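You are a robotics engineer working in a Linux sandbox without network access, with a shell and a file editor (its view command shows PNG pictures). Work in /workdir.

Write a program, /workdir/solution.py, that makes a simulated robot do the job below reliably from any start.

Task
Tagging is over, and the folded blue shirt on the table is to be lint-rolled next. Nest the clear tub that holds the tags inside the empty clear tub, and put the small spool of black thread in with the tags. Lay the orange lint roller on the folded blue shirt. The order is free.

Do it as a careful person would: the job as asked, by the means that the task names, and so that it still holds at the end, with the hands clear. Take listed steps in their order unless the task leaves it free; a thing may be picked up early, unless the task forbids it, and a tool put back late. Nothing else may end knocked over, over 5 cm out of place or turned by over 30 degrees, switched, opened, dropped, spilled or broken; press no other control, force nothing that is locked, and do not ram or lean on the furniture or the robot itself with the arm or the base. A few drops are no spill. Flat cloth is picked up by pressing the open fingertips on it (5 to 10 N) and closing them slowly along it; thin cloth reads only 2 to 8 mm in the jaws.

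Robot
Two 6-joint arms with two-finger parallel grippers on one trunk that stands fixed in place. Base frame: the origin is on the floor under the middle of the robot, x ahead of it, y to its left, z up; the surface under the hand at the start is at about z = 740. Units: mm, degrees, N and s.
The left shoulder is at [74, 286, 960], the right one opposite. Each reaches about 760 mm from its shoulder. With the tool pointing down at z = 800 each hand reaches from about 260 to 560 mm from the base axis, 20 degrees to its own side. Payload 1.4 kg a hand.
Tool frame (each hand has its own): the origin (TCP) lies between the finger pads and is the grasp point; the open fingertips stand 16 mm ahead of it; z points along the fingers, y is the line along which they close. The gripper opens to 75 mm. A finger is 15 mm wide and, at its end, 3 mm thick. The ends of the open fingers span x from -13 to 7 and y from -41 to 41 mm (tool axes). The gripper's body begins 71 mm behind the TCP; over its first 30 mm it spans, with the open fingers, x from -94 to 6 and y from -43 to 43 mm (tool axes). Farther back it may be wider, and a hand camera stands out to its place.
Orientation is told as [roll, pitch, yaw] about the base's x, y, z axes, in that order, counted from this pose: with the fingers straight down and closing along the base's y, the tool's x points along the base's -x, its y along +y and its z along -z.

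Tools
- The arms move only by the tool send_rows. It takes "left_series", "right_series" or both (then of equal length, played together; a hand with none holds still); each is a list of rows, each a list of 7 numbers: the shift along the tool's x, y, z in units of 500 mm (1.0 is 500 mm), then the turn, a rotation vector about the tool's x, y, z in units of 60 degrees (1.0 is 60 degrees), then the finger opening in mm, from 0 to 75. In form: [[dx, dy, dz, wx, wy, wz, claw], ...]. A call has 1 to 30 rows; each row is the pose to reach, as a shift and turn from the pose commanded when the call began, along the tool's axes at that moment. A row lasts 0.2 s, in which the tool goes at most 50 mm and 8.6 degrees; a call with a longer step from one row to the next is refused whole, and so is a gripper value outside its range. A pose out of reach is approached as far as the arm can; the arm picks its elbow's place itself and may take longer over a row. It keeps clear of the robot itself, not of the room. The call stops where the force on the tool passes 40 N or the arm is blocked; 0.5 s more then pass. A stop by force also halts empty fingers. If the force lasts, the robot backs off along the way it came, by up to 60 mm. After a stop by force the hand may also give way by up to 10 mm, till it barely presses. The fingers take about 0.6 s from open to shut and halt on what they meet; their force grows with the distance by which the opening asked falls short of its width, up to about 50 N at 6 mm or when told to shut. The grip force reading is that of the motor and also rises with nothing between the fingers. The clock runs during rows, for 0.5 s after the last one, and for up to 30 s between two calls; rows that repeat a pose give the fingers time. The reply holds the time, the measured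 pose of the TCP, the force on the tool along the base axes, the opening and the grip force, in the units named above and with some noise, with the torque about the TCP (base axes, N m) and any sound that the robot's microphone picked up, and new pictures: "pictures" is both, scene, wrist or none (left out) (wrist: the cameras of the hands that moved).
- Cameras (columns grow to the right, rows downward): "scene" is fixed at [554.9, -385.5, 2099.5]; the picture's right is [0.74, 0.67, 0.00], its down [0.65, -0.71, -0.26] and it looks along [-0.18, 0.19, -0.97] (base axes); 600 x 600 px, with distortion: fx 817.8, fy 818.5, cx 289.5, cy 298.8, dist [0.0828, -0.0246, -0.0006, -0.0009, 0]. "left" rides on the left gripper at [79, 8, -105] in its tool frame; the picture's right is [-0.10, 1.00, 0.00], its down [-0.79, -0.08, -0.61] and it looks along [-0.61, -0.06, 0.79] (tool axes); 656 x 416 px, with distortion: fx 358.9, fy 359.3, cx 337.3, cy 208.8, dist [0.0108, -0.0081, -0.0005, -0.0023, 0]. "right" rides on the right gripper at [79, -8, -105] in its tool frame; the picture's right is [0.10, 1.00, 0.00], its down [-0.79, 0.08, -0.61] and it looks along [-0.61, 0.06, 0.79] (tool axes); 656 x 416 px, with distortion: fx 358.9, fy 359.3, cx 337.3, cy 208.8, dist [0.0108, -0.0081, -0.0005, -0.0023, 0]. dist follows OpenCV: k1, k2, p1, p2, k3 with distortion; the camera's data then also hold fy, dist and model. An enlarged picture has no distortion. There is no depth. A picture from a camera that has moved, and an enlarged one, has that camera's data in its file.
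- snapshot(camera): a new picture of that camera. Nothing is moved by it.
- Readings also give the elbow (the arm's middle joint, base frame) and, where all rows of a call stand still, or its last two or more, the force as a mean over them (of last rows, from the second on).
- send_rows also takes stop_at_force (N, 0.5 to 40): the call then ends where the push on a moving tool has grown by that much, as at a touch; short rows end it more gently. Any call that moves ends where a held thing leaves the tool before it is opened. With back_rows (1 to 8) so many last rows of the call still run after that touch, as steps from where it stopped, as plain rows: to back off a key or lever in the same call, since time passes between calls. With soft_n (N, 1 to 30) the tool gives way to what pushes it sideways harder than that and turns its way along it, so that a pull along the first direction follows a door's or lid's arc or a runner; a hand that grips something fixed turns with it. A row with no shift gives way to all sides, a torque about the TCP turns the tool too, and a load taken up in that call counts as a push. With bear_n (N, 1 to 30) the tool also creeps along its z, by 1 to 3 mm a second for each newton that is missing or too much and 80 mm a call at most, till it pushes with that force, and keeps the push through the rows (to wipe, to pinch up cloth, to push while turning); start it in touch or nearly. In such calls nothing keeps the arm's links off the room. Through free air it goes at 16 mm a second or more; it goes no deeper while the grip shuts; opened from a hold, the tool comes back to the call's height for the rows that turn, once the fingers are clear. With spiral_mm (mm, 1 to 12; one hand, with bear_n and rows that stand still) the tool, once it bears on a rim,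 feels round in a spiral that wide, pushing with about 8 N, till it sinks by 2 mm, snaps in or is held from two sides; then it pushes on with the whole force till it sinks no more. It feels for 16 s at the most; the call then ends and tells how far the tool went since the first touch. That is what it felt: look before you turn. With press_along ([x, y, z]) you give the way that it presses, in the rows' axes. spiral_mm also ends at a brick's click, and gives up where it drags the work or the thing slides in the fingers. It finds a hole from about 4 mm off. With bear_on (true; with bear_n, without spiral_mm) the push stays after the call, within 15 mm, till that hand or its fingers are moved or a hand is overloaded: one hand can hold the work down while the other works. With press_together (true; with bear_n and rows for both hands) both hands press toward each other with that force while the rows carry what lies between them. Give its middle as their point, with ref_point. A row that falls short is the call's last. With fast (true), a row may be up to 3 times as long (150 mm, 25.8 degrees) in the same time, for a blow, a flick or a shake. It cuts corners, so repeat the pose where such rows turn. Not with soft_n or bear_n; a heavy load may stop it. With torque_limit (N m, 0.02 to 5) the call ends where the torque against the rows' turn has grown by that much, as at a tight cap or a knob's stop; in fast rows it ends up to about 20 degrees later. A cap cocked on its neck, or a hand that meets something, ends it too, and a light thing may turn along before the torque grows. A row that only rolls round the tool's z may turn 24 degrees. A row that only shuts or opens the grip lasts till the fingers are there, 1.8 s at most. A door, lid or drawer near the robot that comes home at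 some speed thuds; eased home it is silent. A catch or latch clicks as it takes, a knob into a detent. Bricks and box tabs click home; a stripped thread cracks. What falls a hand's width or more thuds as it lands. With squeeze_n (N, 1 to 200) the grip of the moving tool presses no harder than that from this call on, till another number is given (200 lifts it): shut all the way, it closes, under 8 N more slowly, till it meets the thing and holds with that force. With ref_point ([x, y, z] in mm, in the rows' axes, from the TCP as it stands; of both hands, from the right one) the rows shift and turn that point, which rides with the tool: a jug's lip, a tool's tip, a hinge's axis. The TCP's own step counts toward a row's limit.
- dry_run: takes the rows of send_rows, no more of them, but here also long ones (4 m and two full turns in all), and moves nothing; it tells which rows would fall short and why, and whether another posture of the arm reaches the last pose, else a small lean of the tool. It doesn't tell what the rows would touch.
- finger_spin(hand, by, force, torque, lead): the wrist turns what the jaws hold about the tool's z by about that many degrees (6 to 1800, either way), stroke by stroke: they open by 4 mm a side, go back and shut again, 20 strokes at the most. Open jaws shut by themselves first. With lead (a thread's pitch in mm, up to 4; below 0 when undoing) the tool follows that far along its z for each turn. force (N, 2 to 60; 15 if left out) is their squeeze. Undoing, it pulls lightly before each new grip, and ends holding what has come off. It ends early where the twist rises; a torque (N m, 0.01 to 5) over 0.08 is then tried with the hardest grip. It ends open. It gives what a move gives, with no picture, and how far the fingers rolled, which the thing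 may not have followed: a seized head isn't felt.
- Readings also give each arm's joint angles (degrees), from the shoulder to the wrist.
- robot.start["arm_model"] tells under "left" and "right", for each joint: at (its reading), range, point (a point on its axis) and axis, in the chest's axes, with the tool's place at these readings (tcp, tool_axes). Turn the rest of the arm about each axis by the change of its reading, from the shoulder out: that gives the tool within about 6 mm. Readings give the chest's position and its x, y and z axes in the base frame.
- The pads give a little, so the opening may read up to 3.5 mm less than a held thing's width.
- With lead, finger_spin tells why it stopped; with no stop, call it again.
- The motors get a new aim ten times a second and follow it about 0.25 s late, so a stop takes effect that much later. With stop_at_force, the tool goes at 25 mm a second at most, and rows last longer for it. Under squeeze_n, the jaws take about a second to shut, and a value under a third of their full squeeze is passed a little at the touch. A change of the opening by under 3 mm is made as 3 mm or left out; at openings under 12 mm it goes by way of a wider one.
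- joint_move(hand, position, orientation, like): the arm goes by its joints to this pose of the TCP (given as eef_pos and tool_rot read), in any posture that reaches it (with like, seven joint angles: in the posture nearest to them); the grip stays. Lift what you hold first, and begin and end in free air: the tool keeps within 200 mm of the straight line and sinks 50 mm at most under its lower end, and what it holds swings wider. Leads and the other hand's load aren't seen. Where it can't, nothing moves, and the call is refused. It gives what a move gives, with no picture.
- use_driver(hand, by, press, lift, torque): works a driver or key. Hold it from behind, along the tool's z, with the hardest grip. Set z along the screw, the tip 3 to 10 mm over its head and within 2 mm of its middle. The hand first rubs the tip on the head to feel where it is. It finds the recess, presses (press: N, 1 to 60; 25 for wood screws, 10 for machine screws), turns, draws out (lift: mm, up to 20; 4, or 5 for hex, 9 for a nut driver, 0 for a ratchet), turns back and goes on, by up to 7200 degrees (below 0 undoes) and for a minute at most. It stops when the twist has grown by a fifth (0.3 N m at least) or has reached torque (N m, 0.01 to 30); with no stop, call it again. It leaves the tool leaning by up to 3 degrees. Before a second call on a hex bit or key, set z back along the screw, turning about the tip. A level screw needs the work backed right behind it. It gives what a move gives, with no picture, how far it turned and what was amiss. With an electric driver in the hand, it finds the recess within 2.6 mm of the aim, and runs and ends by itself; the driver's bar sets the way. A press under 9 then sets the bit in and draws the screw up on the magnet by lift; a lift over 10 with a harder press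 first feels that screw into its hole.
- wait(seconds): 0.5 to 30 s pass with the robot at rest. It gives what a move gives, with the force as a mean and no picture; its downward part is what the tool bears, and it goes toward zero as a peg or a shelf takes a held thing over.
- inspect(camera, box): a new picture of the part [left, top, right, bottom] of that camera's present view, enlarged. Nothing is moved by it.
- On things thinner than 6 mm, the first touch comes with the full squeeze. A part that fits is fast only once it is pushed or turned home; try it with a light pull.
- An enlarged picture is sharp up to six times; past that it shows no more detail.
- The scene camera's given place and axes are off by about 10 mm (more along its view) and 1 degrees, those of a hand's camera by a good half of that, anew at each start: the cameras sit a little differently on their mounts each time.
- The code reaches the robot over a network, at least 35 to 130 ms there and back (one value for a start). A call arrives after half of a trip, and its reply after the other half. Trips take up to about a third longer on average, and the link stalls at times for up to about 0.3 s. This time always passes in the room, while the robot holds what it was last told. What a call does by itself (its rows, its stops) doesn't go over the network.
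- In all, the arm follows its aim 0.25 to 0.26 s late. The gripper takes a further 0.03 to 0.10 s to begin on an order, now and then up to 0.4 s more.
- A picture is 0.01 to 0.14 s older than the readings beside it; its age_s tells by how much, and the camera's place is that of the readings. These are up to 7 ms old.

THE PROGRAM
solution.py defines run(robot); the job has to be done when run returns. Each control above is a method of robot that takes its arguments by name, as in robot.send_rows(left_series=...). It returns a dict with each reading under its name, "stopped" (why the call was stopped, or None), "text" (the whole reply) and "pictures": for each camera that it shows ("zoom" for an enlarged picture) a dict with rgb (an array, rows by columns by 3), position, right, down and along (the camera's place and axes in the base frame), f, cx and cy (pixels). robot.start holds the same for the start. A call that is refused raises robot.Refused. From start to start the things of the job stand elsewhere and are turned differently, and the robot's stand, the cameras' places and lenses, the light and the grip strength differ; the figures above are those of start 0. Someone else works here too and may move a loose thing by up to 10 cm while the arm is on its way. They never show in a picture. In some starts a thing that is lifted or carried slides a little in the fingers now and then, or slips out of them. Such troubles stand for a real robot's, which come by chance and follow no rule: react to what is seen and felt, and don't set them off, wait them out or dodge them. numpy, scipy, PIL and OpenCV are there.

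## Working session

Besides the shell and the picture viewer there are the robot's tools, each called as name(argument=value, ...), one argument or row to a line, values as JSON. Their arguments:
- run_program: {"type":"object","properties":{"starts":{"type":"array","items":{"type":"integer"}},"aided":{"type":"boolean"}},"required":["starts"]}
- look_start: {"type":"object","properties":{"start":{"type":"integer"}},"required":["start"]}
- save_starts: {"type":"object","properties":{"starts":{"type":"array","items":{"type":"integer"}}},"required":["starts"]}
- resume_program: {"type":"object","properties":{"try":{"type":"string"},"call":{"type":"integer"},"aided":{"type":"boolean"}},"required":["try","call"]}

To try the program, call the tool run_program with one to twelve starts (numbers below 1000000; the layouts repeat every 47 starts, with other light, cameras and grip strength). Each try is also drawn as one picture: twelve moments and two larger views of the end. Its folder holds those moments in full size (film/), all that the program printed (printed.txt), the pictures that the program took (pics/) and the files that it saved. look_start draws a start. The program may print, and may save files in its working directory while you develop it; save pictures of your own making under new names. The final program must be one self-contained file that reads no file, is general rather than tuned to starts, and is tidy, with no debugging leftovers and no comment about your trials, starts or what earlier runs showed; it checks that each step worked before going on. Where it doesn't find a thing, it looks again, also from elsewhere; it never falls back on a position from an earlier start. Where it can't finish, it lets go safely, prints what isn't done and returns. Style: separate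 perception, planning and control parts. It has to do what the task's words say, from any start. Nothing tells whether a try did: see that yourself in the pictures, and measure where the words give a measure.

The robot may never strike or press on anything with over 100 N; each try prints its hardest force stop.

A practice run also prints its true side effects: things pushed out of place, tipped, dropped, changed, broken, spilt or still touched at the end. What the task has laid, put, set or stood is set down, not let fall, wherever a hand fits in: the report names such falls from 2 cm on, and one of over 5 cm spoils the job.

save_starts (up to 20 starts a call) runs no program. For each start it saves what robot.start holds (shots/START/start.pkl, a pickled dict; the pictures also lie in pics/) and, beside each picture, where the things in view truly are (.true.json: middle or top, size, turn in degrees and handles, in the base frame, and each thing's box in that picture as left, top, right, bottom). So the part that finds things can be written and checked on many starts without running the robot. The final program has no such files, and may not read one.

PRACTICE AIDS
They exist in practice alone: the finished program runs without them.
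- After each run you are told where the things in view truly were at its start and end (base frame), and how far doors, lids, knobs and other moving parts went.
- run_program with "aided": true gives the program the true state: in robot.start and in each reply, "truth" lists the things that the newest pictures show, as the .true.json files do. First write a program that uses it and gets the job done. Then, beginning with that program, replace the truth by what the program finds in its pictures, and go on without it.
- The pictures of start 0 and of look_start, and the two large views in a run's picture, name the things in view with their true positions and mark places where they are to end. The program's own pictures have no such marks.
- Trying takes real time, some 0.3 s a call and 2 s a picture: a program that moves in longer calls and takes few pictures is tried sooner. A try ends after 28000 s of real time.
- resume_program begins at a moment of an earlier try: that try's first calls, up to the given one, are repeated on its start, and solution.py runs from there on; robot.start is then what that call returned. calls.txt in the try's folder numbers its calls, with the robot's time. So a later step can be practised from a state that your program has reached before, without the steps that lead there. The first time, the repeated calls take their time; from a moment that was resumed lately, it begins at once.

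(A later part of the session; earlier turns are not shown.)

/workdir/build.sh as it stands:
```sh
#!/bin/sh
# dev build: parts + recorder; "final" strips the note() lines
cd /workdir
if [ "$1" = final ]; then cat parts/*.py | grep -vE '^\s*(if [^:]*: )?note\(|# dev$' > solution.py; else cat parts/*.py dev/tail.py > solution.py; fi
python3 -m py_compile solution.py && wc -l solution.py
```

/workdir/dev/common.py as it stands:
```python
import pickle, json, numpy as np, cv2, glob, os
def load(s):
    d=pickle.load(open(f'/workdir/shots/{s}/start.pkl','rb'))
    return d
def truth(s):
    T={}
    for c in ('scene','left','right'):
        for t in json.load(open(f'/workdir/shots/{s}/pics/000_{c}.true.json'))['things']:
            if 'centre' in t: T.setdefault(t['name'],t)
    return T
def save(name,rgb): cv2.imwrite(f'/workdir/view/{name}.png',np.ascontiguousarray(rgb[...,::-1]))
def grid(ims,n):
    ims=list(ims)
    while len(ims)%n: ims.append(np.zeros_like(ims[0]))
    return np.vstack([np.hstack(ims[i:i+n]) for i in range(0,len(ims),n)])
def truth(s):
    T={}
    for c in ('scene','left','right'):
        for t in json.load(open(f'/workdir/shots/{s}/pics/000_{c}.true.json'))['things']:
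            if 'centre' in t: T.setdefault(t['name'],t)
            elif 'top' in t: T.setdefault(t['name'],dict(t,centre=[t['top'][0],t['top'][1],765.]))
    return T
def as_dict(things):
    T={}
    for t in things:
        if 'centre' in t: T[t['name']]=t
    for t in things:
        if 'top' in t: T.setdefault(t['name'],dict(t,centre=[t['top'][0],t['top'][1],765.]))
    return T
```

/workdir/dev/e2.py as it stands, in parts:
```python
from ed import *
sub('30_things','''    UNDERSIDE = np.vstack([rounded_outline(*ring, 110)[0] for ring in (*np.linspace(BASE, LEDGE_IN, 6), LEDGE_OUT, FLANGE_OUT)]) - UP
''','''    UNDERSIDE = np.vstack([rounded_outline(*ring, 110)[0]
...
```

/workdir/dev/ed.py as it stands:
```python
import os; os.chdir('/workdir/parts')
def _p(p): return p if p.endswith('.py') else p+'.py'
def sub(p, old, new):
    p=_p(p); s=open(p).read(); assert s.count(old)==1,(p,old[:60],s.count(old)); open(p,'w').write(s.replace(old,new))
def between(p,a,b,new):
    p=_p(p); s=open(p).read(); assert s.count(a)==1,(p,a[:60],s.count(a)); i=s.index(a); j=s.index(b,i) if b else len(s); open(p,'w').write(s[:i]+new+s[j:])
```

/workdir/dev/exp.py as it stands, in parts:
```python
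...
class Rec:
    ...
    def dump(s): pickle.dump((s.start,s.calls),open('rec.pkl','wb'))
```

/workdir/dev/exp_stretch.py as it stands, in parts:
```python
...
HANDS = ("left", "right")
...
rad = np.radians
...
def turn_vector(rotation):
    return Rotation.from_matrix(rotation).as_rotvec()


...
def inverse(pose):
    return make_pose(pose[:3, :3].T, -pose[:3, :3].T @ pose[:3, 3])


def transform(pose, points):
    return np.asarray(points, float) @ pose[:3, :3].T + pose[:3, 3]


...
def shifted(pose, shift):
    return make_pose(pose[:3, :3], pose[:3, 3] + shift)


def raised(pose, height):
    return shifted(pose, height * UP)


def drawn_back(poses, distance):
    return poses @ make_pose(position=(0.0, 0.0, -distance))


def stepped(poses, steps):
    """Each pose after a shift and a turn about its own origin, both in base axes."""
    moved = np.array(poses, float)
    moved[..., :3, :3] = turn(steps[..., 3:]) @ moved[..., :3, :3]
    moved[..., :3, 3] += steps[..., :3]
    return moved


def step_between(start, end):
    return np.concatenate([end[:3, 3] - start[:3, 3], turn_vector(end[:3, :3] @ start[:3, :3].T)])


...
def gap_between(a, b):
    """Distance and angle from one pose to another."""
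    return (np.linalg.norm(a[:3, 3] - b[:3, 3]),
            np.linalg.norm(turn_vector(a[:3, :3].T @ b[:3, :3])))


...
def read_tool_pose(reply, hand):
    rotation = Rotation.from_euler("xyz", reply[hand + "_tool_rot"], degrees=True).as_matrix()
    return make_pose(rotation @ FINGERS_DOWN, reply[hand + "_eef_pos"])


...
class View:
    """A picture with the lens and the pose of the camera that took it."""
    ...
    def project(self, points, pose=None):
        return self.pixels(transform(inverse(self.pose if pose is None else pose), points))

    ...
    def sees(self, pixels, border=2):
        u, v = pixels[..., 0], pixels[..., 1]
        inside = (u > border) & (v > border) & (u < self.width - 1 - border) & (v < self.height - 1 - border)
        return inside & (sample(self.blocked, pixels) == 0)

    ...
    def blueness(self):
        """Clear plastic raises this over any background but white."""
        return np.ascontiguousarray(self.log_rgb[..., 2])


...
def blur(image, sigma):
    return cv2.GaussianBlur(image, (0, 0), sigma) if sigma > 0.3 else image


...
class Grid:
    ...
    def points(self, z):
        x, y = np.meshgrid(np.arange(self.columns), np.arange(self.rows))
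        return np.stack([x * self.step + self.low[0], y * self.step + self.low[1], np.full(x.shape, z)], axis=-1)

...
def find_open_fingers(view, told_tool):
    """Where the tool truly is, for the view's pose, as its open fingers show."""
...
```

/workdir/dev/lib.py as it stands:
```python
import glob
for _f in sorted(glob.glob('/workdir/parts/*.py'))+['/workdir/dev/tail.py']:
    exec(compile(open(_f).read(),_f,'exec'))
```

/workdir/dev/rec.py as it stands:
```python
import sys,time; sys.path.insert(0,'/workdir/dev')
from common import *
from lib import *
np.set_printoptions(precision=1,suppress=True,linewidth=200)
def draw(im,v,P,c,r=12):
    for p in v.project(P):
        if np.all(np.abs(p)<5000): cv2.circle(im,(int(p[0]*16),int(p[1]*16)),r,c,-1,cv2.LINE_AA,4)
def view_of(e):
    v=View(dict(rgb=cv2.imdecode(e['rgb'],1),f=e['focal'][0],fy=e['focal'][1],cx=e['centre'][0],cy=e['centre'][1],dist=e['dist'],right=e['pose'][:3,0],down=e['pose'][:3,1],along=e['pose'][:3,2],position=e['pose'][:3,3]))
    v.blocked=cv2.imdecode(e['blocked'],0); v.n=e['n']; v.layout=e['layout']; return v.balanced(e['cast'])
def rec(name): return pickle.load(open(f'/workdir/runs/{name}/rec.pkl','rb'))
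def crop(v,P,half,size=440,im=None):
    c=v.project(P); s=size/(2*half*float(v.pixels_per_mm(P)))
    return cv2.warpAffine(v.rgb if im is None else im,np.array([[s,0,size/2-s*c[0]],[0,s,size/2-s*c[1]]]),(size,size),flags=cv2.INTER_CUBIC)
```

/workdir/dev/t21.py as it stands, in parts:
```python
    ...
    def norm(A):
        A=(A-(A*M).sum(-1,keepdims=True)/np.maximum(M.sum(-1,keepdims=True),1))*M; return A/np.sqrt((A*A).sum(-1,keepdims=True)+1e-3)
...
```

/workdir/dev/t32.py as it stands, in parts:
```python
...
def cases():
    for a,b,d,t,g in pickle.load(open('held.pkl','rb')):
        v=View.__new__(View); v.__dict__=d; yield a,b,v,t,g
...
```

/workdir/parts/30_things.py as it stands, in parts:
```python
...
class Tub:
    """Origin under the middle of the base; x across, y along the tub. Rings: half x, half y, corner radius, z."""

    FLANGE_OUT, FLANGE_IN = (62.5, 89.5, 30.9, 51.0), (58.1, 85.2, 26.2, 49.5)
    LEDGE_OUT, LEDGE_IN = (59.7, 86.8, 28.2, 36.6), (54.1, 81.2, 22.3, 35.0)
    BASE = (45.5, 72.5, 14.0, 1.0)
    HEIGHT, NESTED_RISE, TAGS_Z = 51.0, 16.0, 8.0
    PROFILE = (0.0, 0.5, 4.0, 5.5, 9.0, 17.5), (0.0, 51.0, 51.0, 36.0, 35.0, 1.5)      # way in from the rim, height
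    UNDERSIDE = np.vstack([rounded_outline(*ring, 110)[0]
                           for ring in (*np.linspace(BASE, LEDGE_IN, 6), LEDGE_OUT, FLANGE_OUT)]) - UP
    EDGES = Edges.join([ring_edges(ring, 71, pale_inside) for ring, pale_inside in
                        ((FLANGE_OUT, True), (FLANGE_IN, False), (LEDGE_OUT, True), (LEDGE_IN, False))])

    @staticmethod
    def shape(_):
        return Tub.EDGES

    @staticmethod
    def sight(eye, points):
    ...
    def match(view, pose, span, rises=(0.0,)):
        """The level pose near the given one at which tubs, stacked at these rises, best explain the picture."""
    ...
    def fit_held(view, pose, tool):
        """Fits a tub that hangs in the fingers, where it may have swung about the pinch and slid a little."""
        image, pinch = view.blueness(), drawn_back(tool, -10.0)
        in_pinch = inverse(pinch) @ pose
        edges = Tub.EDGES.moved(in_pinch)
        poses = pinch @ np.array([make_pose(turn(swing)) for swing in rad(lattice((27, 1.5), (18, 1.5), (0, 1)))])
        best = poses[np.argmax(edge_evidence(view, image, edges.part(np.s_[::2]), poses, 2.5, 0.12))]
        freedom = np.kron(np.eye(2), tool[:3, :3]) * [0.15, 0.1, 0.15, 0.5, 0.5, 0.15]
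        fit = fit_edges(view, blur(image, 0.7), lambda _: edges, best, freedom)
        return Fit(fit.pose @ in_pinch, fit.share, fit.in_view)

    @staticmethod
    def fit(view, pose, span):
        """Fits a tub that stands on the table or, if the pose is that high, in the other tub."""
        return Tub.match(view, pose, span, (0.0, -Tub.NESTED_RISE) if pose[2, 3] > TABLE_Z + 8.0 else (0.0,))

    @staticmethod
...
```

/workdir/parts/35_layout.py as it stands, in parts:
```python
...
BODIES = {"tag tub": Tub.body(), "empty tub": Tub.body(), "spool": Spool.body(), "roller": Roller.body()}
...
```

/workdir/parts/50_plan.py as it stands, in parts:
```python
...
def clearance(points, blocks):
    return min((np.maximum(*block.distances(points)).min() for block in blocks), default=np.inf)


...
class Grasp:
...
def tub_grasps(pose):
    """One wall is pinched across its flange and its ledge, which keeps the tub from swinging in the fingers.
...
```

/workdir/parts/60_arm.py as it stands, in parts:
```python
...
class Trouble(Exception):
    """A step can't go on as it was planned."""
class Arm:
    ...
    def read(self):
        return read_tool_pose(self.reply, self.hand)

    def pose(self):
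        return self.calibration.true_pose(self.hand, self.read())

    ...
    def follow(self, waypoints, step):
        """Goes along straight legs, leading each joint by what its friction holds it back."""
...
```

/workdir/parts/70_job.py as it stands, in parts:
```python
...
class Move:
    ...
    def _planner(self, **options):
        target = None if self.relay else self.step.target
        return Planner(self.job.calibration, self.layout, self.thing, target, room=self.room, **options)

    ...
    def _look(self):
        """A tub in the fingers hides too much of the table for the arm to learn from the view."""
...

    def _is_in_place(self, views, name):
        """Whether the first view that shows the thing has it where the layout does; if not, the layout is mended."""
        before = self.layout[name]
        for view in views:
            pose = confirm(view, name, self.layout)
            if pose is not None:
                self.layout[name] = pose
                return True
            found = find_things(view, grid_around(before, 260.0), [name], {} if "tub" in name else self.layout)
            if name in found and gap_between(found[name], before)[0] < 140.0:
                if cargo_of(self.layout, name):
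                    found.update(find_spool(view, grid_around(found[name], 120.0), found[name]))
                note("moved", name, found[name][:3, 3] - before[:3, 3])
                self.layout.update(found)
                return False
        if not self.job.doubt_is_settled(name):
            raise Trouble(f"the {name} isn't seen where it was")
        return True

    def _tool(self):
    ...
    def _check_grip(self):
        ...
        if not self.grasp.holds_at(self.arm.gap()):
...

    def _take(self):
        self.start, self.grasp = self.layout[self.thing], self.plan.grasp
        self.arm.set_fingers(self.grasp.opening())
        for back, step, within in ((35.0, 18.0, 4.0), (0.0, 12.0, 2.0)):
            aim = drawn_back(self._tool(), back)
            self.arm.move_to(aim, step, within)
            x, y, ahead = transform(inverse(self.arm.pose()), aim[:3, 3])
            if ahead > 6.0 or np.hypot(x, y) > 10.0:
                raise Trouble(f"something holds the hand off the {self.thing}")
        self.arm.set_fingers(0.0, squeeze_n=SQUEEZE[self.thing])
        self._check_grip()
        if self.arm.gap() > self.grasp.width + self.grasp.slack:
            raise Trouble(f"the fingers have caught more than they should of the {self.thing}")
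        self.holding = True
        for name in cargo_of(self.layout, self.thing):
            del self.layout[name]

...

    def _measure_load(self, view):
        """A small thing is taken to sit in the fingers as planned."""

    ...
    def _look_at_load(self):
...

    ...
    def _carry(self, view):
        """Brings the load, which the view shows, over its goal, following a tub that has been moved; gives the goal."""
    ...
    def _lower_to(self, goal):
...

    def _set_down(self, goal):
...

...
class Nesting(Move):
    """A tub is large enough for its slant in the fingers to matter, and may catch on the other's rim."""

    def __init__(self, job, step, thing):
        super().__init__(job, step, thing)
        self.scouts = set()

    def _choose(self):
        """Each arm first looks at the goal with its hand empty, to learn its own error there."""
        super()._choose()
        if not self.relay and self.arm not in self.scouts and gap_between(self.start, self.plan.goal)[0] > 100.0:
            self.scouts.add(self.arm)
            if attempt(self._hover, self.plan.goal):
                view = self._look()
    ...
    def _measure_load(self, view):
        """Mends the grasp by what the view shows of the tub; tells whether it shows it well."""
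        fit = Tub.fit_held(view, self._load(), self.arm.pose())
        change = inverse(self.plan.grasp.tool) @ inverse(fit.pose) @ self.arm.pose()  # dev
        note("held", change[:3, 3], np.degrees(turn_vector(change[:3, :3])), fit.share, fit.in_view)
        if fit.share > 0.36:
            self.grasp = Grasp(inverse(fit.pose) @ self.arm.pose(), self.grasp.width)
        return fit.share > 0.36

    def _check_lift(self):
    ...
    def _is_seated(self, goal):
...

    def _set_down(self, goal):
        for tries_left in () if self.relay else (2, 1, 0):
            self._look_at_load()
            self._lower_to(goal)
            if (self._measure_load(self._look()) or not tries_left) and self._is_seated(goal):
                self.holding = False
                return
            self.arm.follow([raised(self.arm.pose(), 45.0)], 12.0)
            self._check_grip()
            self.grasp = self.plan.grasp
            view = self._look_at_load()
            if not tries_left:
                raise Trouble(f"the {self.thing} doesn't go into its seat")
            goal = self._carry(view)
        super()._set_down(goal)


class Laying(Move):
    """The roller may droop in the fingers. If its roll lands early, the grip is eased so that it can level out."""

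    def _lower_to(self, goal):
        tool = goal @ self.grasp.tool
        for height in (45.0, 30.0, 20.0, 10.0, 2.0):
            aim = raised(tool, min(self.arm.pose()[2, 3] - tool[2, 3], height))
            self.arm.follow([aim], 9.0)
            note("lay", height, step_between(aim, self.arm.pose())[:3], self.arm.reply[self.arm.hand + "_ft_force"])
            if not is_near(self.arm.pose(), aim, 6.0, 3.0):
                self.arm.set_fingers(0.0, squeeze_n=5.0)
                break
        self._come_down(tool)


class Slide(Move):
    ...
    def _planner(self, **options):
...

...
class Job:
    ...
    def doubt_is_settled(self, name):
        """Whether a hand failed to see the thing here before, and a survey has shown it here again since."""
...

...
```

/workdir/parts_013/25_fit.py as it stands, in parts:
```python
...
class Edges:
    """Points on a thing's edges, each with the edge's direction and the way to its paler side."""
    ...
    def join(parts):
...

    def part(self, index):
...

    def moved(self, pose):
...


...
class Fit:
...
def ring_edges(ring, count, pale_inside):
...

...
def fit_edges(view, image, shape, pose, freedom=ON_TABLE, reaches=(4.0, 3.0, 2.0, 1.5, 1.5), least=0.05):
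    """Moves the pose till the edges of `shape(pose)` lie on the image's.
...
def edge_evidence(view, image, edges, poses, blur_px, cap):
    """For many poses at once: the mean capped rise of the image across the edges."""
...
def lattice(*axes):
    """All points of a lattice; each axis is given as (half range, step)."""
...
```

```bash
cd /workdir/dev; cat > heldset.py <<'E'
# builds held.pkl: recorded held-tub views with the tool's pose and the planned grasp
from rec import *
import glob,re
def cases(name):
    st,calls,LOG=rec(name); lines=open(f'/workdir/runs/{name}/log.txt').read().split('\n'); out=[]
    byn={}
    for e in LOG:
        if e['kind']=='look': byn[e['n']]=e
    lays={e['n']:e['layout'] for e in LOG if e['kind']=='layout'}
    told={h:inverse(View(st['pictures'][h]).read_pose)@read_tool_pose(st,h) for h in HANDS}; shifts={h:[] for h in HANDS}; last=None; grasp=None; hand=None
    for l in lines:
        m=re.match(r'@(\d+) layout',l)
        if m: L=lays[int(m.group(1))]
        m=re.match(r'@(\d+) look (left|right) .* (\d)$',l)
        if m and int(m.group(1))>11:
            n,h=int(m.group(1)),m.group(2); e=byn[n]; prev,last=last,e
            if calls[n-2][2][h+'_finger_gap']>74.5 and len(shifts[h])<7:
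                v=view_of(e); v.pose=e['read_pose']; v.blocked[:]=0; f=find_open_fingers(v,v.pose@told[h])
                if f.share>.75: shifts[h].append((inverse(v.pose)@f.pose)[:3,3]-told[h][:3,3])
        m=re.match(r'@(\d+) plan tag tub (\w+) Nesting.* tilt ([\d.]+)',l)
        if m: hand=m.group(2); tilt=float(m.group(3)); grasp=None
        m=re.match(r'@(\d+) held \[(.*)\] \[(.*)\] ([\d.]+) ([\d.]+)',l)
        if m:
            mount=shifted(told[hand],np.median(shifts[hand],axis=0) if shifts[hand] else 0.)
            first=grasp is None
            if first:
                t=inverse(L['tag tub'])@drawn_back(prev['pose']@mount,-60.)
                grasp=min((g.tool for g in tub_grasps(L['tag tub'])),key=lambda g:gap_between(g,t)[0]+100*gap_between(g,t)[1])
            e=byn[int(m.group(1))]
            out.append(dict(name=name,n=e['n'],tilt=tilt,e=e,tool=e['pose']@mount,grasp=grasp,first=first,r=np.array(m.group(3).split(),float),share=float(m.group(4))))
    return out
if __name__=='__main__':
    R=[]
    for f in sorted(glob.glob('/workdir/runs/0[2-9]*/rec.pkl')):
        R+=cases(f.split('/')[-2])
    pickle.dump(R,open('held.pkl','wb')); print(len(R))
E
time python3 heldset.py; cat > t85.py <<'E'
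from rec import *
R=pickle.load(open('held.pkl','rb')); ims=[]
for c in R:
    if (c['name'][-2:],c['n']) in [('85',68),('85',76),('85',83)] or (c['name'][-2:] in('61','56','17') and c['first']):
        v=view_of(c['e']); im=v.rgb.copy(); P=c['tool']@inverse(c['grasp']); draw(im,v,transform(P,Tub.EDGES.points),(255,0,0),20)
        f=Tub.fit_held(v,P,c['tool']); draw(im,v,transform(f.pose,Tub.EDGES.points),(0,255,0),20); cv2.putText(im,c['name']+' %d'%c['n'],(400,25),0,.6,(255,255,255),2); ims.append(im)
save('a',grid(ims,2))
E
python3 t85.py
```

```text
103
real	0m52.616s
user	0m49.359s
sys	0m4.024s
```

View /workdir/view/a.png

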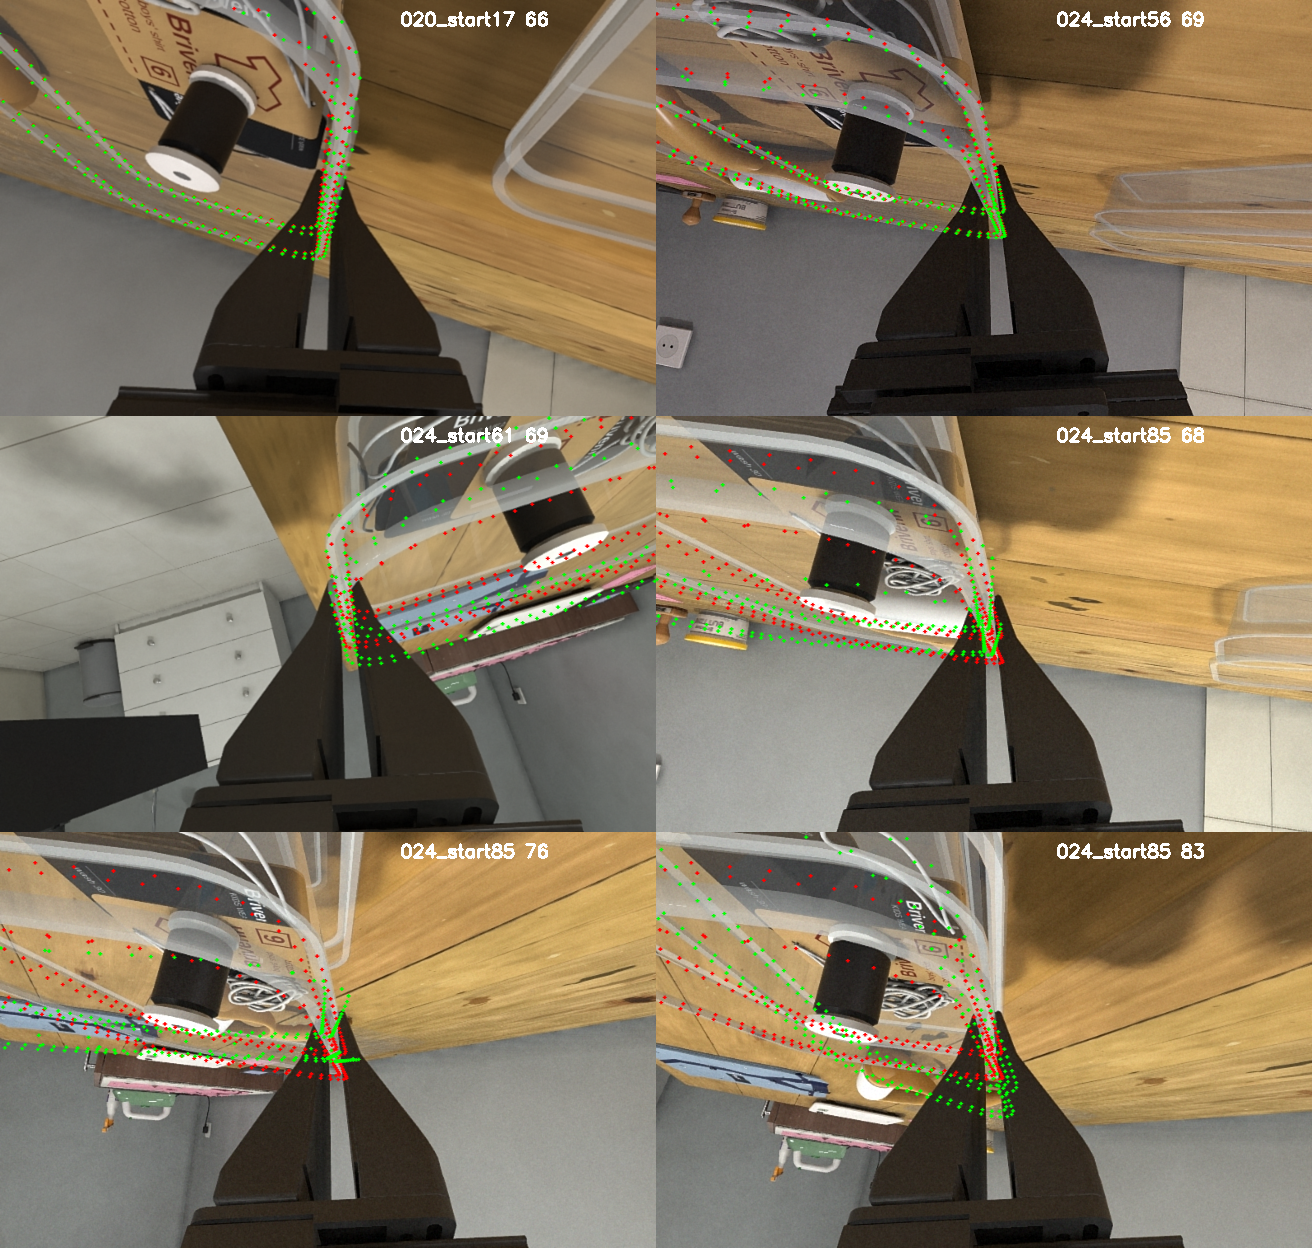

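```bash
cd /workdir/dev; sed -n 1,24p ../parts/25_fit.py; sed -n '/^def ring_edges/,/^def fit_edges/p' ../parts/25_fit.py; cat > t86.py <<'E'
from rec import *
from multiprocessing import Pool
R=pickle.load(open('held.pkl','rb'))
DENSE=Edges.join([ring_edges(ring,400,p) for ring,p in ((Tub.FLANGE_OUT,True),(Tub.FLANGE_IN,False),(Tub.LEDGE_OUT,True),(Tub.LEDGE_IN,False))])
def even(view,pose,count,power=1.):
    at,ahead=(view.project(transform(pose,p)) for p in (DENSE.points,DENSE.points+DENSE.along))
    w=np.linalg.norm(ahead-at,axis=1)**power*(view.sees(at)+0.0); c=np.cumsum(w)
    return DENSE.part(np.searchsorted(c,(np.arange(count)+.5)/count*c[-1]))
def fit_held2(view,pose,tool,power=1.,pen=1.):
    image,pinch=view.blueness(),drawn_back(tool,-10.); in_pinch=inverse(pinch)@pose
    edges=even(view,pose,150,power).moved(in_pinch)
    def mk(steps): return pinch@stepped(np.tile(np.eye(4),(len(steps),1,1)),steps)
    def best(steps,blur_px):
        sc=edge_evidence(view,image,edges,mk(steps),blur_px,.12)-pen*(0.03*np.sum((steps[:,:3]/4)**2,axis=1)+0.1*np.tanh(np.linalg.norm(steps[:,3:],axis=1)/rad(8)))
        k=np.argmax(sc); return steps[k],sc[k]
    S=lattice((4,2),(0,1),(4,2),(27,1.5),(18,1.5),(0,1))*[1,1,1,rad(1),rad(1),rad(1)]
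    b,s=best(S,3.0)
    b,s=best(b+lattice((1,1),(1,1),(1,1),(1,.5),(1,.5),(2,1))*[1,1,1,rad(1),rad(1),rad(1)],2.0)
    freedom=np.kron(np.eye(2),tool[:3,:3])*[0.15,0.1,0.15,0.5,0.5,0.15]
    edges=even(view,mk(b[None])[0]@in_pinch,150,power).moved(in_pinch)
    fit=fit_edges(view,blur(image,.7),lambda _:edges,mk(b[None])[0],freedom,(2.,1.5,1.5))
    return Fit(fit.pose@in_pinch,fit.share,fit.in_view),s
def one(c):
    v=view_of(c['e']); P=c['tool']@inverse(c['grasp']); t=time.time()
    f,s=fit_held2(v,P,c['tool'],float(sys.argv[1]),float(sys.argv[2])); ch=inverse(c['grasp'])@inverse(f.pose)@c['tool']
    return ch,f,s,time.time()-t
if __name__=='__main__':
    O=Pool(2).map(one,R); last=None
    for c,(ch,f,s,t) in zip(R,O):
        if c['first']: print('\n'+c['name'].replace('_start',':'),c['tilt'],end=' ')
        r=np.degrees(turn_vector(ch[:3,:3])); print('[%.0f,%.0f>%.0f,%.0f|%.0f,%.0f /%.2f]'%(*c['r'][:2],*r[:2],ch[0,3],ch[2,3],f.share),end=' ')
    print('\n',np.mean([o[3] for o in O]))
    ims=[]
    for c,(ch,f,s,t) in zip(R,O):
        if (c['name'][-2:],c['n']) in [('85',68),('85',76),('85',83)] or (c['name'][-2:] in('61',) and c['first']):
            v=view_of(c['e']); im=v.rgb.copy(); draw(im,v,transform(f.pose,DENSE.points[::2]),(0,255,0),14); ims.append(im)
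    save('a',grid(ims,2))
E
python3 t86.py 1 1
```

```text
# ======================================================================================
# Perception: fitting the edges of a known shape
# ======================================================================================

@dataclass
class Edges:
    """Points on a thing's edges, each with the edge's direction and the way to its paler side."""
    points: np.ndarray
    along: np.ndarray
    paler: np.ndarray

    @staticmethod
    def join(parts):
        return Edges(*(np.concatenate([getattr(part, name) for part in parts])
                       for name in ("points", "along", "paler")))

    def part(self, index):
        return Edges(self.points[index], self.along[index], self.paler[index])

    def moved(self, pose):
        return Edges(transform(pose, self.points), self.along @ pose[:3, :3].T, self.paler @ pose[:3, :3].T)


def ring_edges(ring, count, pale_inside):
    points, outward = rounded_outline(*ring, count)
    return Edges(points, np.cross(UP, outward), -outward if pale_inside else outward)


def project_edges(view, edges, pose):
    """Pixels of the edge points, and their normals in the picture, pointing to the paler side."""
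    pixels = view.project(transform(pose, edges.points))
    along = unit(view.project(transform(pose, edges.points + edges.along)) - pixels)
    paler = view.project(transform(pose, edges.points + edges.paler)) - pixels
    normals = np.stack([-along[:, 1], along[:, 0]], axis=1)
    return pixels, normals * np.sign(np.sum(normals * paler, axis=1))[:, None]


def find_edges(view, image, edges, pose, reach_mm, least):
    """For each edge point, how far along its normal the picture grows paler, and how sharply."""
    pixels, normals = project_edges(view, edges, pose)
    scale = view.pixels_per_mm(transform(pose, edges.points))
    reach = np.maximum(reach_mm * scale, 2.0)
    offsets = reach[:, None] * np.linspace(-1, 1, 21)
    sideways = np.stack([-normals[:, 1], normals[:, 0]], axis=1)[:, None]
    spots = pixels[:, None] + offsets[..., None] * normals[:, None]
    half = np.clip(0.6 * scale, 1.0, 2.0)[:, None, None] * normals[:, None]
    rise = np.mean([sample(image, spots + side * sideways + half) - sample(image, spots + side * sideways - half)
                    for side in (-2.0, 0.0, 2.0)], axis=0)
    peaks = (rise[:, 1:-1] >= rise[:, :-2]) & (rise[:, 1:-1] > rise[:, 2:])
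    liking = np.where(peaks, np.minimum(rise[:, 1:-1], 4 * least), 0.0) * (1 - 0.6 * np.linspace(-0.9, 0.9, 19) ** 2)
    index, best = np.arange(len(pixels)), 1 + np.argmax(liking, axis=1)
    before, at, after = (rise[index, best + k] for k in (-1, 0, 1))
    between = np.clip(0.5 * (after - before) / np.maximum(2 * at - before - after, 1e-6), -0.5, 0.5)
    visible = view.sees(pixels, 4) & view.sees(spots[:, 0]) & view.sees(spots[:, -1])
    found = visible & (liking.max(axis=1) > 0) & (at > least)
    return pixels, normals, offsets[index, best] + between * reach / 10, reach, visible, found


def fit_edges(view, image, shape, pose, freedom=ON_TABLE, reaches=(4.0, 3.0, 2.0, 1.5, 1.5), least=0.05):

020:17 34.3 [-0,-0>-0,-1|1,1 /0.92] [0,0>0,-0|1,2 /0.80] [0,-0>0,-0|1,2 /0.79] [0,-0>0,-0|1,2 /0.77] 
020:24 20.5 [-0,1>-0,0|1,0 /0.94] [0,0>0,0|2,-0 /0.99] [0,0>0,0|2,-0 /0.97] [0,0>0,0|1,-1 /0.97] 
020:25 13.0 [-1,1>0,-0|2,3 /0.88] [-1,1>-0,0|2,1 /0.83] [-0,1>-0,0|2,0 /0.87] [0,1>0,1|1,-0 /0.87] 
020:27 13.0 [1,0>0,-0|2,1 /0.88] [1,0>0,-0|1,1 /0.90] [-0,1>1,-0|1,1 /0.86] [-2,-3>-2,-3|0,3 /0.79] 
020:28 15.2 [0,-1>-0,-1|-3,-1 /0.84] [0,-1>-0,-1|-1,-2 /0.84] [0,-1>-0,-1|-1,-2 /0.86] [0,-1>-0,-0|-2,-3 /0.95] 
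020:6 15.2 [-1,-1>-1,-1|1,-1 /0.74] [-1,0>-0,-1|1,-1 /0.74] [-1,0>-2,0|0,-0 /0.71] [-0,-1>-1,-2|1,1 /0.73] 
021:29 20.5 [-1,0>1,0|1,4 /0.84] 
021:29 20.5 [-0,1>-0,1|1,2 /0.89] [-1,0>-1,1|1,2 /0.95] [-1,0>-0,0|2,0 /0.86] [-1,0>0,0|2,-0 /0.96] 
021:30 15.2 [0,-1>-0,-1|-1,-1 /0.85] 
021:32 27.1 [0,-1>-0,-1|-2,-0 /0.91] 
021:33 13.0 [2,-1>1,-0|-1,-3 /0.87] 
023:30 15.2 [-0,-1>-0,-1|-1,-0 /0.83] 
023:30 30.2 [1,1>1,1|0,1 /0.86] [1,2>1,2|-1,0 /0.93] [1,2>2,2|0,1 /0.95] [1,2>2,2|-0,1 /0.94] 
023:32 27.1 [0,0>0,0|2,2 /0.91] 
023:32 27.1 [0,-1>0,-1|0,-0 /0.94] [4,2>2,3|-4,-4 /0.91] [4,2>3,3|-4,-2 /0.92] [17,6>6,3|-4,-3 /0.89] [9,5>6,3|-4,-2 /0.92] [10,5>6,3|-4,-2 /0.93] [14,7>14,8|-2,1 /0.68] [26,11>14,12|-2,2 /0.68] [13,9>14,10|-5,2 /0.67] [18,11>18,14|-3,-0 /0.63] [18,10>18,12|-3,2 /0.71] [11,9>12,10|-2,2 /0.69] [11,11>12,13|-3,-0 /0.63] 
023:32 27.1 [0,-0>0,-0|1,-0 /0.95] [1,-0>0,-0|1,-0 /0.95] [1,-0>0,-0|2,-1 /0.91] [1,-0>0,-0|0,-0 /0.90] 
023:37 13.0 [-2,0>-1,-0|2,2 /0.84] 
023:37 13.9 [-1,-1>-1,0|-4,-1 /0.90] [-1,-1>-0,0|-4,-2 /0.90] [-2,-1>-1,-0|-3,-0 /0.97] [-1,-9>-1,-8|-3,1 /0.91] [-1,-9>-1,-8|-2,-0 /0.92] [-1,-9>-1,-9|-0,0 /0.90] [-1,-9>-1,-8|-3,1 /0.94] [-1,-9>-0,-9|-1,0 /0.96] 
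023:39 13.0 [1,-0>1,0|-1,-1 /0.91] 
023:39 15.2 [0,2>1,2|0,1 /0.83] [-0,2>-0,2|1,2 /0.84] [-0,2>-1,1|4,1 /0.89] [-1,2>-1,1|5,1 /0.86] 
024:50 13.0 [1,-1>1,-1|0,0 /0.90] [1,-1>1,-1|-1,-1 /0.89] [1,-1>1,-1|-1,-1 /0.93] [1,-1>1,-1|-0,-1 /0.94] 
024:51 13.0 [-0,0>-0,-0|1,-0 /0.88] [2,3>2,3|1,1 /0.78] [1,3>1,3|1,-1 /0.84] [1,3>1,3|3,-2 /0.91] 
024:54 15.2 [2,1>1,1|1,2 /0.90] [1,1>0,1|2,2 /0.88] [1,1>1,1|2,1 /0.92] [1,2>0,1|1,1 /0.84] 
024:56 41.7 [0,-1>-0,-1|0,2 /0.76] [1,-0>0,0|-2,-0 /0.71] [1,-0>0,1|-2,-0 /0.72] [1,-1>1,1|-2,0 /0.75] 
024:57 15.2 [-0,1>-0,1|1,-0 /0.75] [1,1>0,1|2,-1 /0.90] [1,1>-0,1|3,-2 /0.89] [1,1>-0,-0|3,-0 /0.91] 
024:61 41.7 [1,8>-0,-0|-1,-3 /0.72] [-0,-3>0,-1|-1,-2 /0.75] [-0,-3>0,-1|-2,-2 /0.65] [1,-3>0,-1|-2,-2 /0.71] 
024:73 15.2 [0,-0>1,-1|-1,1 /0.91] [1,-1>1,-1|-1,1 /0.87] [1,-1>1,-1|-1,1 /0.88] [1,-1>1,-1|-1,0 /0.88] 
024:85 41.7 [-8,-4>-1,-1|-2,-2 /0.74] [-8,-1>-0,-1|-3,-1 /0.79] [-3,10>-0,-1|-3,-1 /0.73] [-2,1>-2,1|-3,1 /0.76] [1,-1>-1,1|-3,-0 /0.76] [1,3>-0,1|-3,1 /0.69] 
 0.7774628736440418
```

View /workdir/view/a.png

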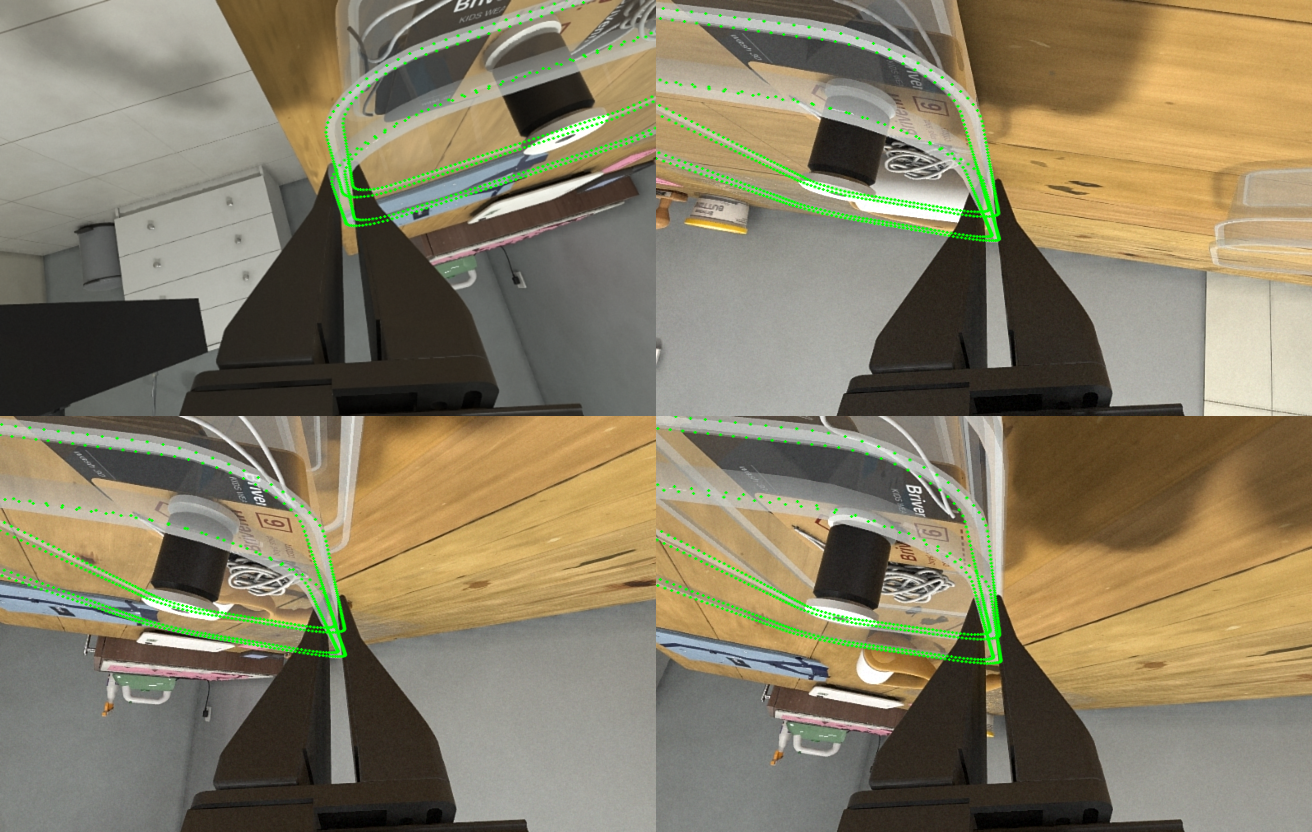

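```bash
cd /workdir/dev; cat > e3.py <<'E'
from ed import *
between('30_things','''    EDGES = Edges.join([ring_edges(ring, 71''','''    @staticmethod
    def shape(_):''','''    RIM = (FLANGE_OUT, True), (FLANGE_IN, False), (LEDGE_OUT, True), (LEDGE_IN, False)     # and if paler inside
    EDGES = Edges.join([ring_edges(ring, 71, pale_inside) for ring, pale_inside in RIM])
    DENSE_EDGES = Edges.join([ring_edges(ring, 400, pale_inside) for ring, pale_inside in RIM])

''')
between('30_things','''        image, pinch = view.blueness(), drawn_back(tool, -10.0)
''','''        return Fit(fit.pose @ in_pinch''','''        image, pinch = view.blueness(), drawn_back(tool, -10.0)
        in_pinch, step = inverse(pinch) @ pose, np.zeros(6)
        for offsets, blur_px in ((lattice((6, 2), (0, 1), (6, 2), (27, 1.5), (18, 1.5), (0, 1)), 3.0),
                                 (lattice((1, 1), (1, 1), (1, 1), (1, 0.5), (1, 0.5), (2, 1)), 2.0)):
            edges = evenly_seen(view, Tub.DENSE_EDGES.moved(in_pinch), pinch @ stepped(np.eye(4), step), 150)
            steps = step + np.hstack([offsets[:, :3], rad(offsets[:, 3:])])
            poses = pinch @ stepped(np.tile(np.eye(4), (len(steps), 1, 1)), steps)
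            slides, swings = np.linalg.norm(steps.reshape(-1, 2, 3), axis=2).T
            doubts = 0.05 * np.tanh((slides / 5.0) ** 2) + 0.1 * np.tanh(swings / rad(8))
            best = np.argmax(edge_evidence(view, image, edges, poses, blur_px, 0.12) - doubts)
            step = steps[best]
        freedom = np.kron(np.eye(2), tool[:3, :3]) * [0.15, 0.1, 0.15, 0.5, 0.5, 0.15]
        fit = fit_edges(view, blur(image, 0.7), lambda _: edges, poses[best], freedom, (2.0, 1.5, 1.5))
''')
sub('25_fit','''def find_edges(view''','''def evenly_seen(view, edges, pose, count):
    """So many of the edge points, spread evenly over the edges' length in the picture."""
    at, ahead = (view.project(transform(pose, points)) for points in (edges.points, edges.points + edges.along))
    lengths = np.cumsum(np.linalg.norm(ahead - at, axis=1) * view.sees(at))
    return edges.part(np.searchsorted(lengths, (np.arange(count) + 0.5) / count * lengths[-1]))


def find_edges(view''')
sub('70_job','''        if not self.job.doubt_is_settled(name):
            raise Trouble(f"the {name} isn't seen where it was")
        return True
''','''        self._note_unseen(name)
        return True

    def _note_unseen(self, name):
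        if not self.job.doubt_is_settled(name):
            raise Trouble(f"the {name} isn't seen where it was")
''')
sub('70_job','''    """A tub is large enough for its slant in the fingers to matter, and may catch on the other's rim."""
''','''    """A tub is large enough for its slant in the fingers to matter, and may catch on the other's rim.

    Once the two have touched, the empty tub may cling to the load; if it is gone from its place, both are put there.
    """
''')
sub('70_job','''        self.scouts = set()

''','''        self.scouts = set()
        self.touched = self.clings = False

''')
sub('70_job','''    def _measure_load(self, view):
        """Mends the grasp''','''    def _take(self):
        super()._take()
        self.touched = clearance(transform(self.start, BODIES[self.thing]), self._planner().target) < 5.0

    def _views_of_target(self, tool, view):
        return itertools.islice(super()._views_of_target(tool, view), 2 if self.touched else None)

    def _note_unseen(self, name):
        self.clings = self.touched
        if not self.clings:
            super()._note_unseen(name)

    def _measure_load(self, view):
        """Mends the grasp''')
sub('70_job','''        if fit.share > 0.36:
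            self.grasp = Grasp(inverse(fit.pose) @ self.arm.pose(), self.grasp.width)
        return fit.share > 0.36
''','''        if shows_well := fit.share > 0.5:
            self.grasp = Grasp(inverse(fit.pose) @ self.arm.pose(), self.grasp.width)
        return shows_well
''')
between('70_job','''        for tries_left in () if self.relay else (2, 1, 0):
''','''

class Laying''','''        tries_left = 3
        while not (self.relay or self.clings):
            if not tries_left:
                raise Trouble(f"the {self.thing} doesn't go into its seat")
            tries_left -= 1
            self._look_at_load()
            self._lower_to(goal)
            if (self._measure_load(self._look()) or not tries_left) and self._is_seated(goal):
                self.holding = False
                return
            self.arm.follow([raised(self.arm.pose(), 45.0)], 12.0)
            self._check_grip()
            self.grasp, self.touched = self.plan.grasp, True
            goal = self._carry(self._look_at_load())
        super()._set_down(goal)
''')
E
python3 e3.py; cd ..; ./build.sh; cd dev; cat > t87.py <<'E'
from rec import *
from multiprocessing import Pool
R=pickle.load(open('held.pkl','rb'))
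def one(c):
    v=view_of(c['e']); P=c['tool']@inverse(c['grasp']); t=time.time()
    f=Tub.fit_held(v,P,c['tool']); return inverse(c['grasp'])@inverse(f.pose)@c['tool'],f,time.time()-t
if __name__=='__main__':
    O=Pool(2).map(one,R)
    for c,(ch,f,t) in zip(R,O):
        if c['first']: print('\n'+c['name'].replace('_start',':'),c['tilt'],end=' ')
        r=np.degrees(turn_vector(ch[:3,:3])); print('[%.0f,%.0f|%.0f,%.0f/%.0f]'%(*r[:2],ch[0,3],ch[2,3],100*f.share),end=' ')
    print('\n',np.mean([o[2] for o in O]))
E
python3 t87.py; grep -n "def body" -A4 ../parts/30_things.py | head -8
```

```text
2642 solution.py

020:17 34.3 [-0,-0|1,1/88] [1,-0|1,2/82] [0,-0|1,2/80] [0,-0|1,2/79] 
020:24 20.5 [-0,0|1,0/94] [0,0|1,1/97] [0,0|2,-0/99] [0,0|1,-0/97] 
020:25 13.0 [-0,0|2,1/86] [-0,0|1,1/88] [-0,0|2,-0/87] [0,1|1,-0/88] 
020:27 13.0 [0,-0|2,1/89] [0,-0|1,1/89] [1,-0|2,1/86] [-2,-3|0,2/78] 
020:28 15.2 [-0,-1|-2,-1/85] [-0,-1|-1,-2/88] [-0,-1|-1,-2/85] [-0,-0|-2,-3/95] 
020:6 15.2 [-0,-1|0,-1/69] [-1,-1|0,-1/71] [-3,0|0,1/74] [-1,-3|2,1/78] 
021:29 20.5 [1,0|1,4/84] 
021:29 20.5 [-0,0|2,1/89] [-1,0|1,2/94] [-0,0|2,0/86] [0,0|2,-0/95] 
021:30 15.2 [-1,-0|-1,-2/88] 
021:32 27.1 [0,-1|-2,-0/89] 
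021:33 13.0 [1,-0|-1,-3/90] 
023:30 15.2 [-0,-1|-1,-0/83] 
023:30 30.2 [1,1|-0,1/90] [1,2|-1,1/94] [2,2|-0,1/95] [1,2|0,1/94] 
023:32 27.1 [0,0|2,1/90] 
023:32 27.1 [0,-1|0,-0/91] [3,3|-4,-2/94] [2,3|-3,-4/92] [6,3|-5,-2/90] [5,4|-5,-4/91] [6,4|-5,-4/95] [12,7|-7,-4/71] [13,11|-2,0/67] [11,8|-7,-4/69] [18,14|-4,-1/65] [18,13|-3,2/71] [10,8|-8,-2/81] [7,8|-6,-6/99] 
023:32 27.1 [0,-0|1,-0/97] [0,-0|2,-1/95] [0,-0|2,-1/89] [0,-0|1,-0/91] 
023:37 13.0 [-1,-0|2,2/84] 
023:37 13.9 [-1,-0|-3,-1/88] [-0,0|-3,-2/90] [-1,0|-4,-0/97] [-1,-8|-2,1/89] [-1,-8|-2,-0/91] [-1,-9|-1,0/90] [-2,-8|-4,2/96] [-1,-8|-4,1/88] 
023:39 13.0 [1,0|-1,-0/92] 
023:39 15.2 [0,2|-1,2/78] [-0,1|5,0/92] [-1,1|5,1/89] [-0,1|6,-1/86] 
024:50 13.0 [1,-0|-3,0/88] [0,-1|-1,-2/88] [0,-0|-1,-2/95] [0,0|-3,-2/93] 
024:51 13.0 [-1,-0|1,-0/90] [2,3|1,-0/80] [2,3|1,-0/84] [1,3|3,-1/84] 
024:54 15.2 [1,1|1,2/92] [1,1|1,1/89] [1,1|2,1/92] [0,1|1,1/87] 
024:56 41.7 [-0,-1|0,2/74] [-0,0|-1,0/68] [0,0|-2,-0/75] [1,1|-2,-0/76] 
024:57 15.2 [-1,1|1,-0/75] [0,1|1,-1/90] [-0,1|3,-2/88] [-0,-0|3,-1/93] 
024:61 41.7 [-0,0|-1,-4/64] [0,-1|-1,-3/74] [0,-1|-1,-2/64] [-0,-1|-2,-1/71] 
024:73 15.2 [1,-1|-1,1/92] [1,-0|-1,1/87] [1,-1|-1,1/88] [1,-1|-1,1/86] 
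024:85 41.7 [-0,-1|-3,-1/74] [-0,-1|-3,-1/77] [-0,-1|-3,-1/73] [-2,1|-3,1/72] [-2,1|-2,-4/71] [-1,1|-1,-4/68] 
 1.4047333083106477
273:    def body():
274-        return np.vstack([rounded_outline(*ring, 36)[0] for ring in (Tub.FLANGE_OUT, Tub.LEDGE_OUT, Tub.BASE)])
275-
276-
277-class Spool:
--
367:    def body():
368-        return np.vstack([rounded_outline(*[Spool.RADIUS] * 3, z, 10)[0] for z in (-Spool.HALF, 0.0, Spool.HALF)])
```

```bash
cd /workdir/dev; cat > e4.py <<'E'
from ed import *
between('30_things','''        image, pinch = view.blueness(), drawn_back(tool, -10.0)
''','''

    @staticmethod
    def fit(view, pose, span):
        """Fits a tub that stands''','''        image, pinch = view.blueness(), drawn_back(tool, -10.0)
        in_pinch = inverse(pinch) @ pose
        rim, freedom = Tub.DENSE_EDGES.moved(in_pinch), np.kron(np.eye(2), tool[:3, :3]) * Tub.PLAY

        def doubts(steps):
            slides, swings = np.linalg.norm(steps.reshape(-1, 2, 3), axis=2).T
            return 0.05 * np.tanh((slides / 5.0) ** 2) + 0.1 * np.tanh(swings / rad(8))

        steps = lattice((8, 2), (0, 1), (8, 2), (27, 1.5), (18, 1.5), (0, 1)) * np.repeat([1.0, rad(1)], 3)
        poses = pinch @ stepped(np.tile(np.eye(4), (len(steps), 1, 1)), steps)
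        scores, fits = edge_evidence(view, image, evenly_seen(view, rim, pinch, 90), poses, 3.0, 0.12) - doubts(steps), []
        for _ in range(8):
            best = np.argmax(scores)
            edges = evenly_seen(view, rim, poses[best], 150)
            fits.append(fit_edges(view, blur(image, 0.7), lambda _: edges, poses[best], freedom, (2.0, 2.0, 1.5, 1.5)))
            scores[np.all(np.abs(steps - steps[best]) < np.repeat([3.0, rad(4)], 3), axis=1)] = -np.inf
        fit = max(fits, key=lambda fit: fit.share - doubts(step_between(pinch, fit.pose))[0])
        return Fit(fit.pose @ in_pinch, fit.share, fit.in_view)''')
sub('30_things','''    HEIGHT, NESTED_RISE, TAGS_Z = 51.0, 16.0, 8.0
''','''    HEIGHT, NESTED_RISE, TAGS_Z = 51.0, 16.0, 8.0
    PLAY = 0.15, 0.1, 0.15, 0.5, 0.5, 0.15      # how freely it shifts along and turns about the axes of the tool
''')
E
python3 e4.py; cd ..; ./build.sh; cd dev; python3 t87.py
```

```text
2647 solution.py

020:17 34.3 [-0,-0|1,1/86] [0,-0|1,1/80] [0,-0|1,1/80] [0,-0|1,1/77] 
020:24 20.5 [-0,0|1,0/96] [0,0|2,-0/97] [0,0|2,-0/98] [0,0|1,0/95] 
020:25 13.0 [0,0|2,3/91] [1,0|2,3/88] [-1,1|-1,-0/89] [0,1|2,-0/87] 
020:27 13.0 [0,0|0,2/88] [0,0|0,2/90] [0,0|-1,2/88] [0,-4|9,-4/92] 
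020:28 15.2 [-2,-1|3,-7/97] [-2,-1|-0,-6/97] [-2,-0|-2,-6/98] [-0,-1|1,-3/97] 
020:6 15.2 [-1,1|-4,-2/76] [-2,0|-3,1/74] [-2,-1|2,-0/75] [-0,-1|0,-2/74] 
021:29 20.5 [1,0|1,3/86] 
021:29 20.5 [-0,0|2,1/91] [0,-1|8,-3/94] [-0,0|2,0/87] [-2,0|0,5/97] 
021:30 15.2 [-1,-0|-2,-2/88] 
021:32 27.1 [1,-1|-2,2/91] 
021:33 13.0 [1,-0|-2,-1/97] 
023:30 15.2 [-1,-1|2,-2/92] 
023:30 30.2 [0,1|2,-1/91] [1,2|-1,1/93] [2,2|-3,2/98] [-0,1|5,-3/95] 
023:32 27.1 [0,0|2,0/90] 
023:32 27.1 [0,-1|0,-0/91] [2,3|-3,-4/92] [2,3|-3,-5/92] [5,4|-5,-7/87] [5,4|-5,-7/85] [5,4|-6,-7/87] [10,7|-11,-7/78] [13,10|-2,-1/71] [10,8|-11,-7/78] [18,12|-3,1/71] [18,13|-9,2/70] [8,10|-11,-7/83] [9,9|-11,-3/83] 
023:32 27.1 [0,-0|2,-1/97] [0,-0|2,-1/94] [0,-0|1,-1/90] [0,-0|1,-1/91] 
023:37 13.0 [-2,1|-2,-0/91] 
023:37 13.9 [-1,-1|0,-1/87] [-1,-1|0,-1/89] [-1,0|-4,-1/97] [-3,-8|-7,5/93] [-3,-8|-7,5/95] [-1,-8|-1,0/91] [-2,-8|-7,3/99] [-0,-9|-1,-1/95] 
023:39 13.0 [1,0|-2,1/97] 
023:39 15.2 [-1,1|5,2/89] [-0,1|6,0/91] [-0,1|5,0/90] [1,1|7,-5/91] 
024:50 13.0 [1,-0|-4,0/91] [0,-1|0,-2/89] [0,-1|2,-2/95] [1,-1|-0,1/93] 
024:51 13.0 [-1,0|0,-0/89] [-0,2|7,-4/90] [-0,3|3,-4/95] [-0,2|7,-5/94] 
024:54 15.2 [2,2|-1,0/92] [0,-0|5,2/91] [0,1|2,2/95] [1,1|2,-2/85] 
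024:56 41.7 [0,-1|-0,3/76] [1,1|-2,1/77] [0,0|-2,-1/77] [1,1|-2,-1/79] 
024:57 15.2 [0,-0|6,0/81] [0,-0|6,-2/90] [-1,1|0,-3/85] [1,0|5,-0/93] 
024:61 41.7 [-1,-1|-5,4/84] [-0,-0|-1,-3/73] [-1,-1|-5,4/74] [-0,-1|-3,0/70] 
024:73 15.2 [0,-0|-1,-1/90] [1,-1|-1,0/87] [1,-1|-1,0/89] [1,-1|-1,0/89] 
024:85 41.7 [-0,-1|-3,-1/77] [0,-1|-3,-0/78] [0,-1|-3,-0/73] [-2,1|-3,0/72] [-0,1|-3,0/76] [-0,1|-3,1/68] 
 1.3269741766661116
```

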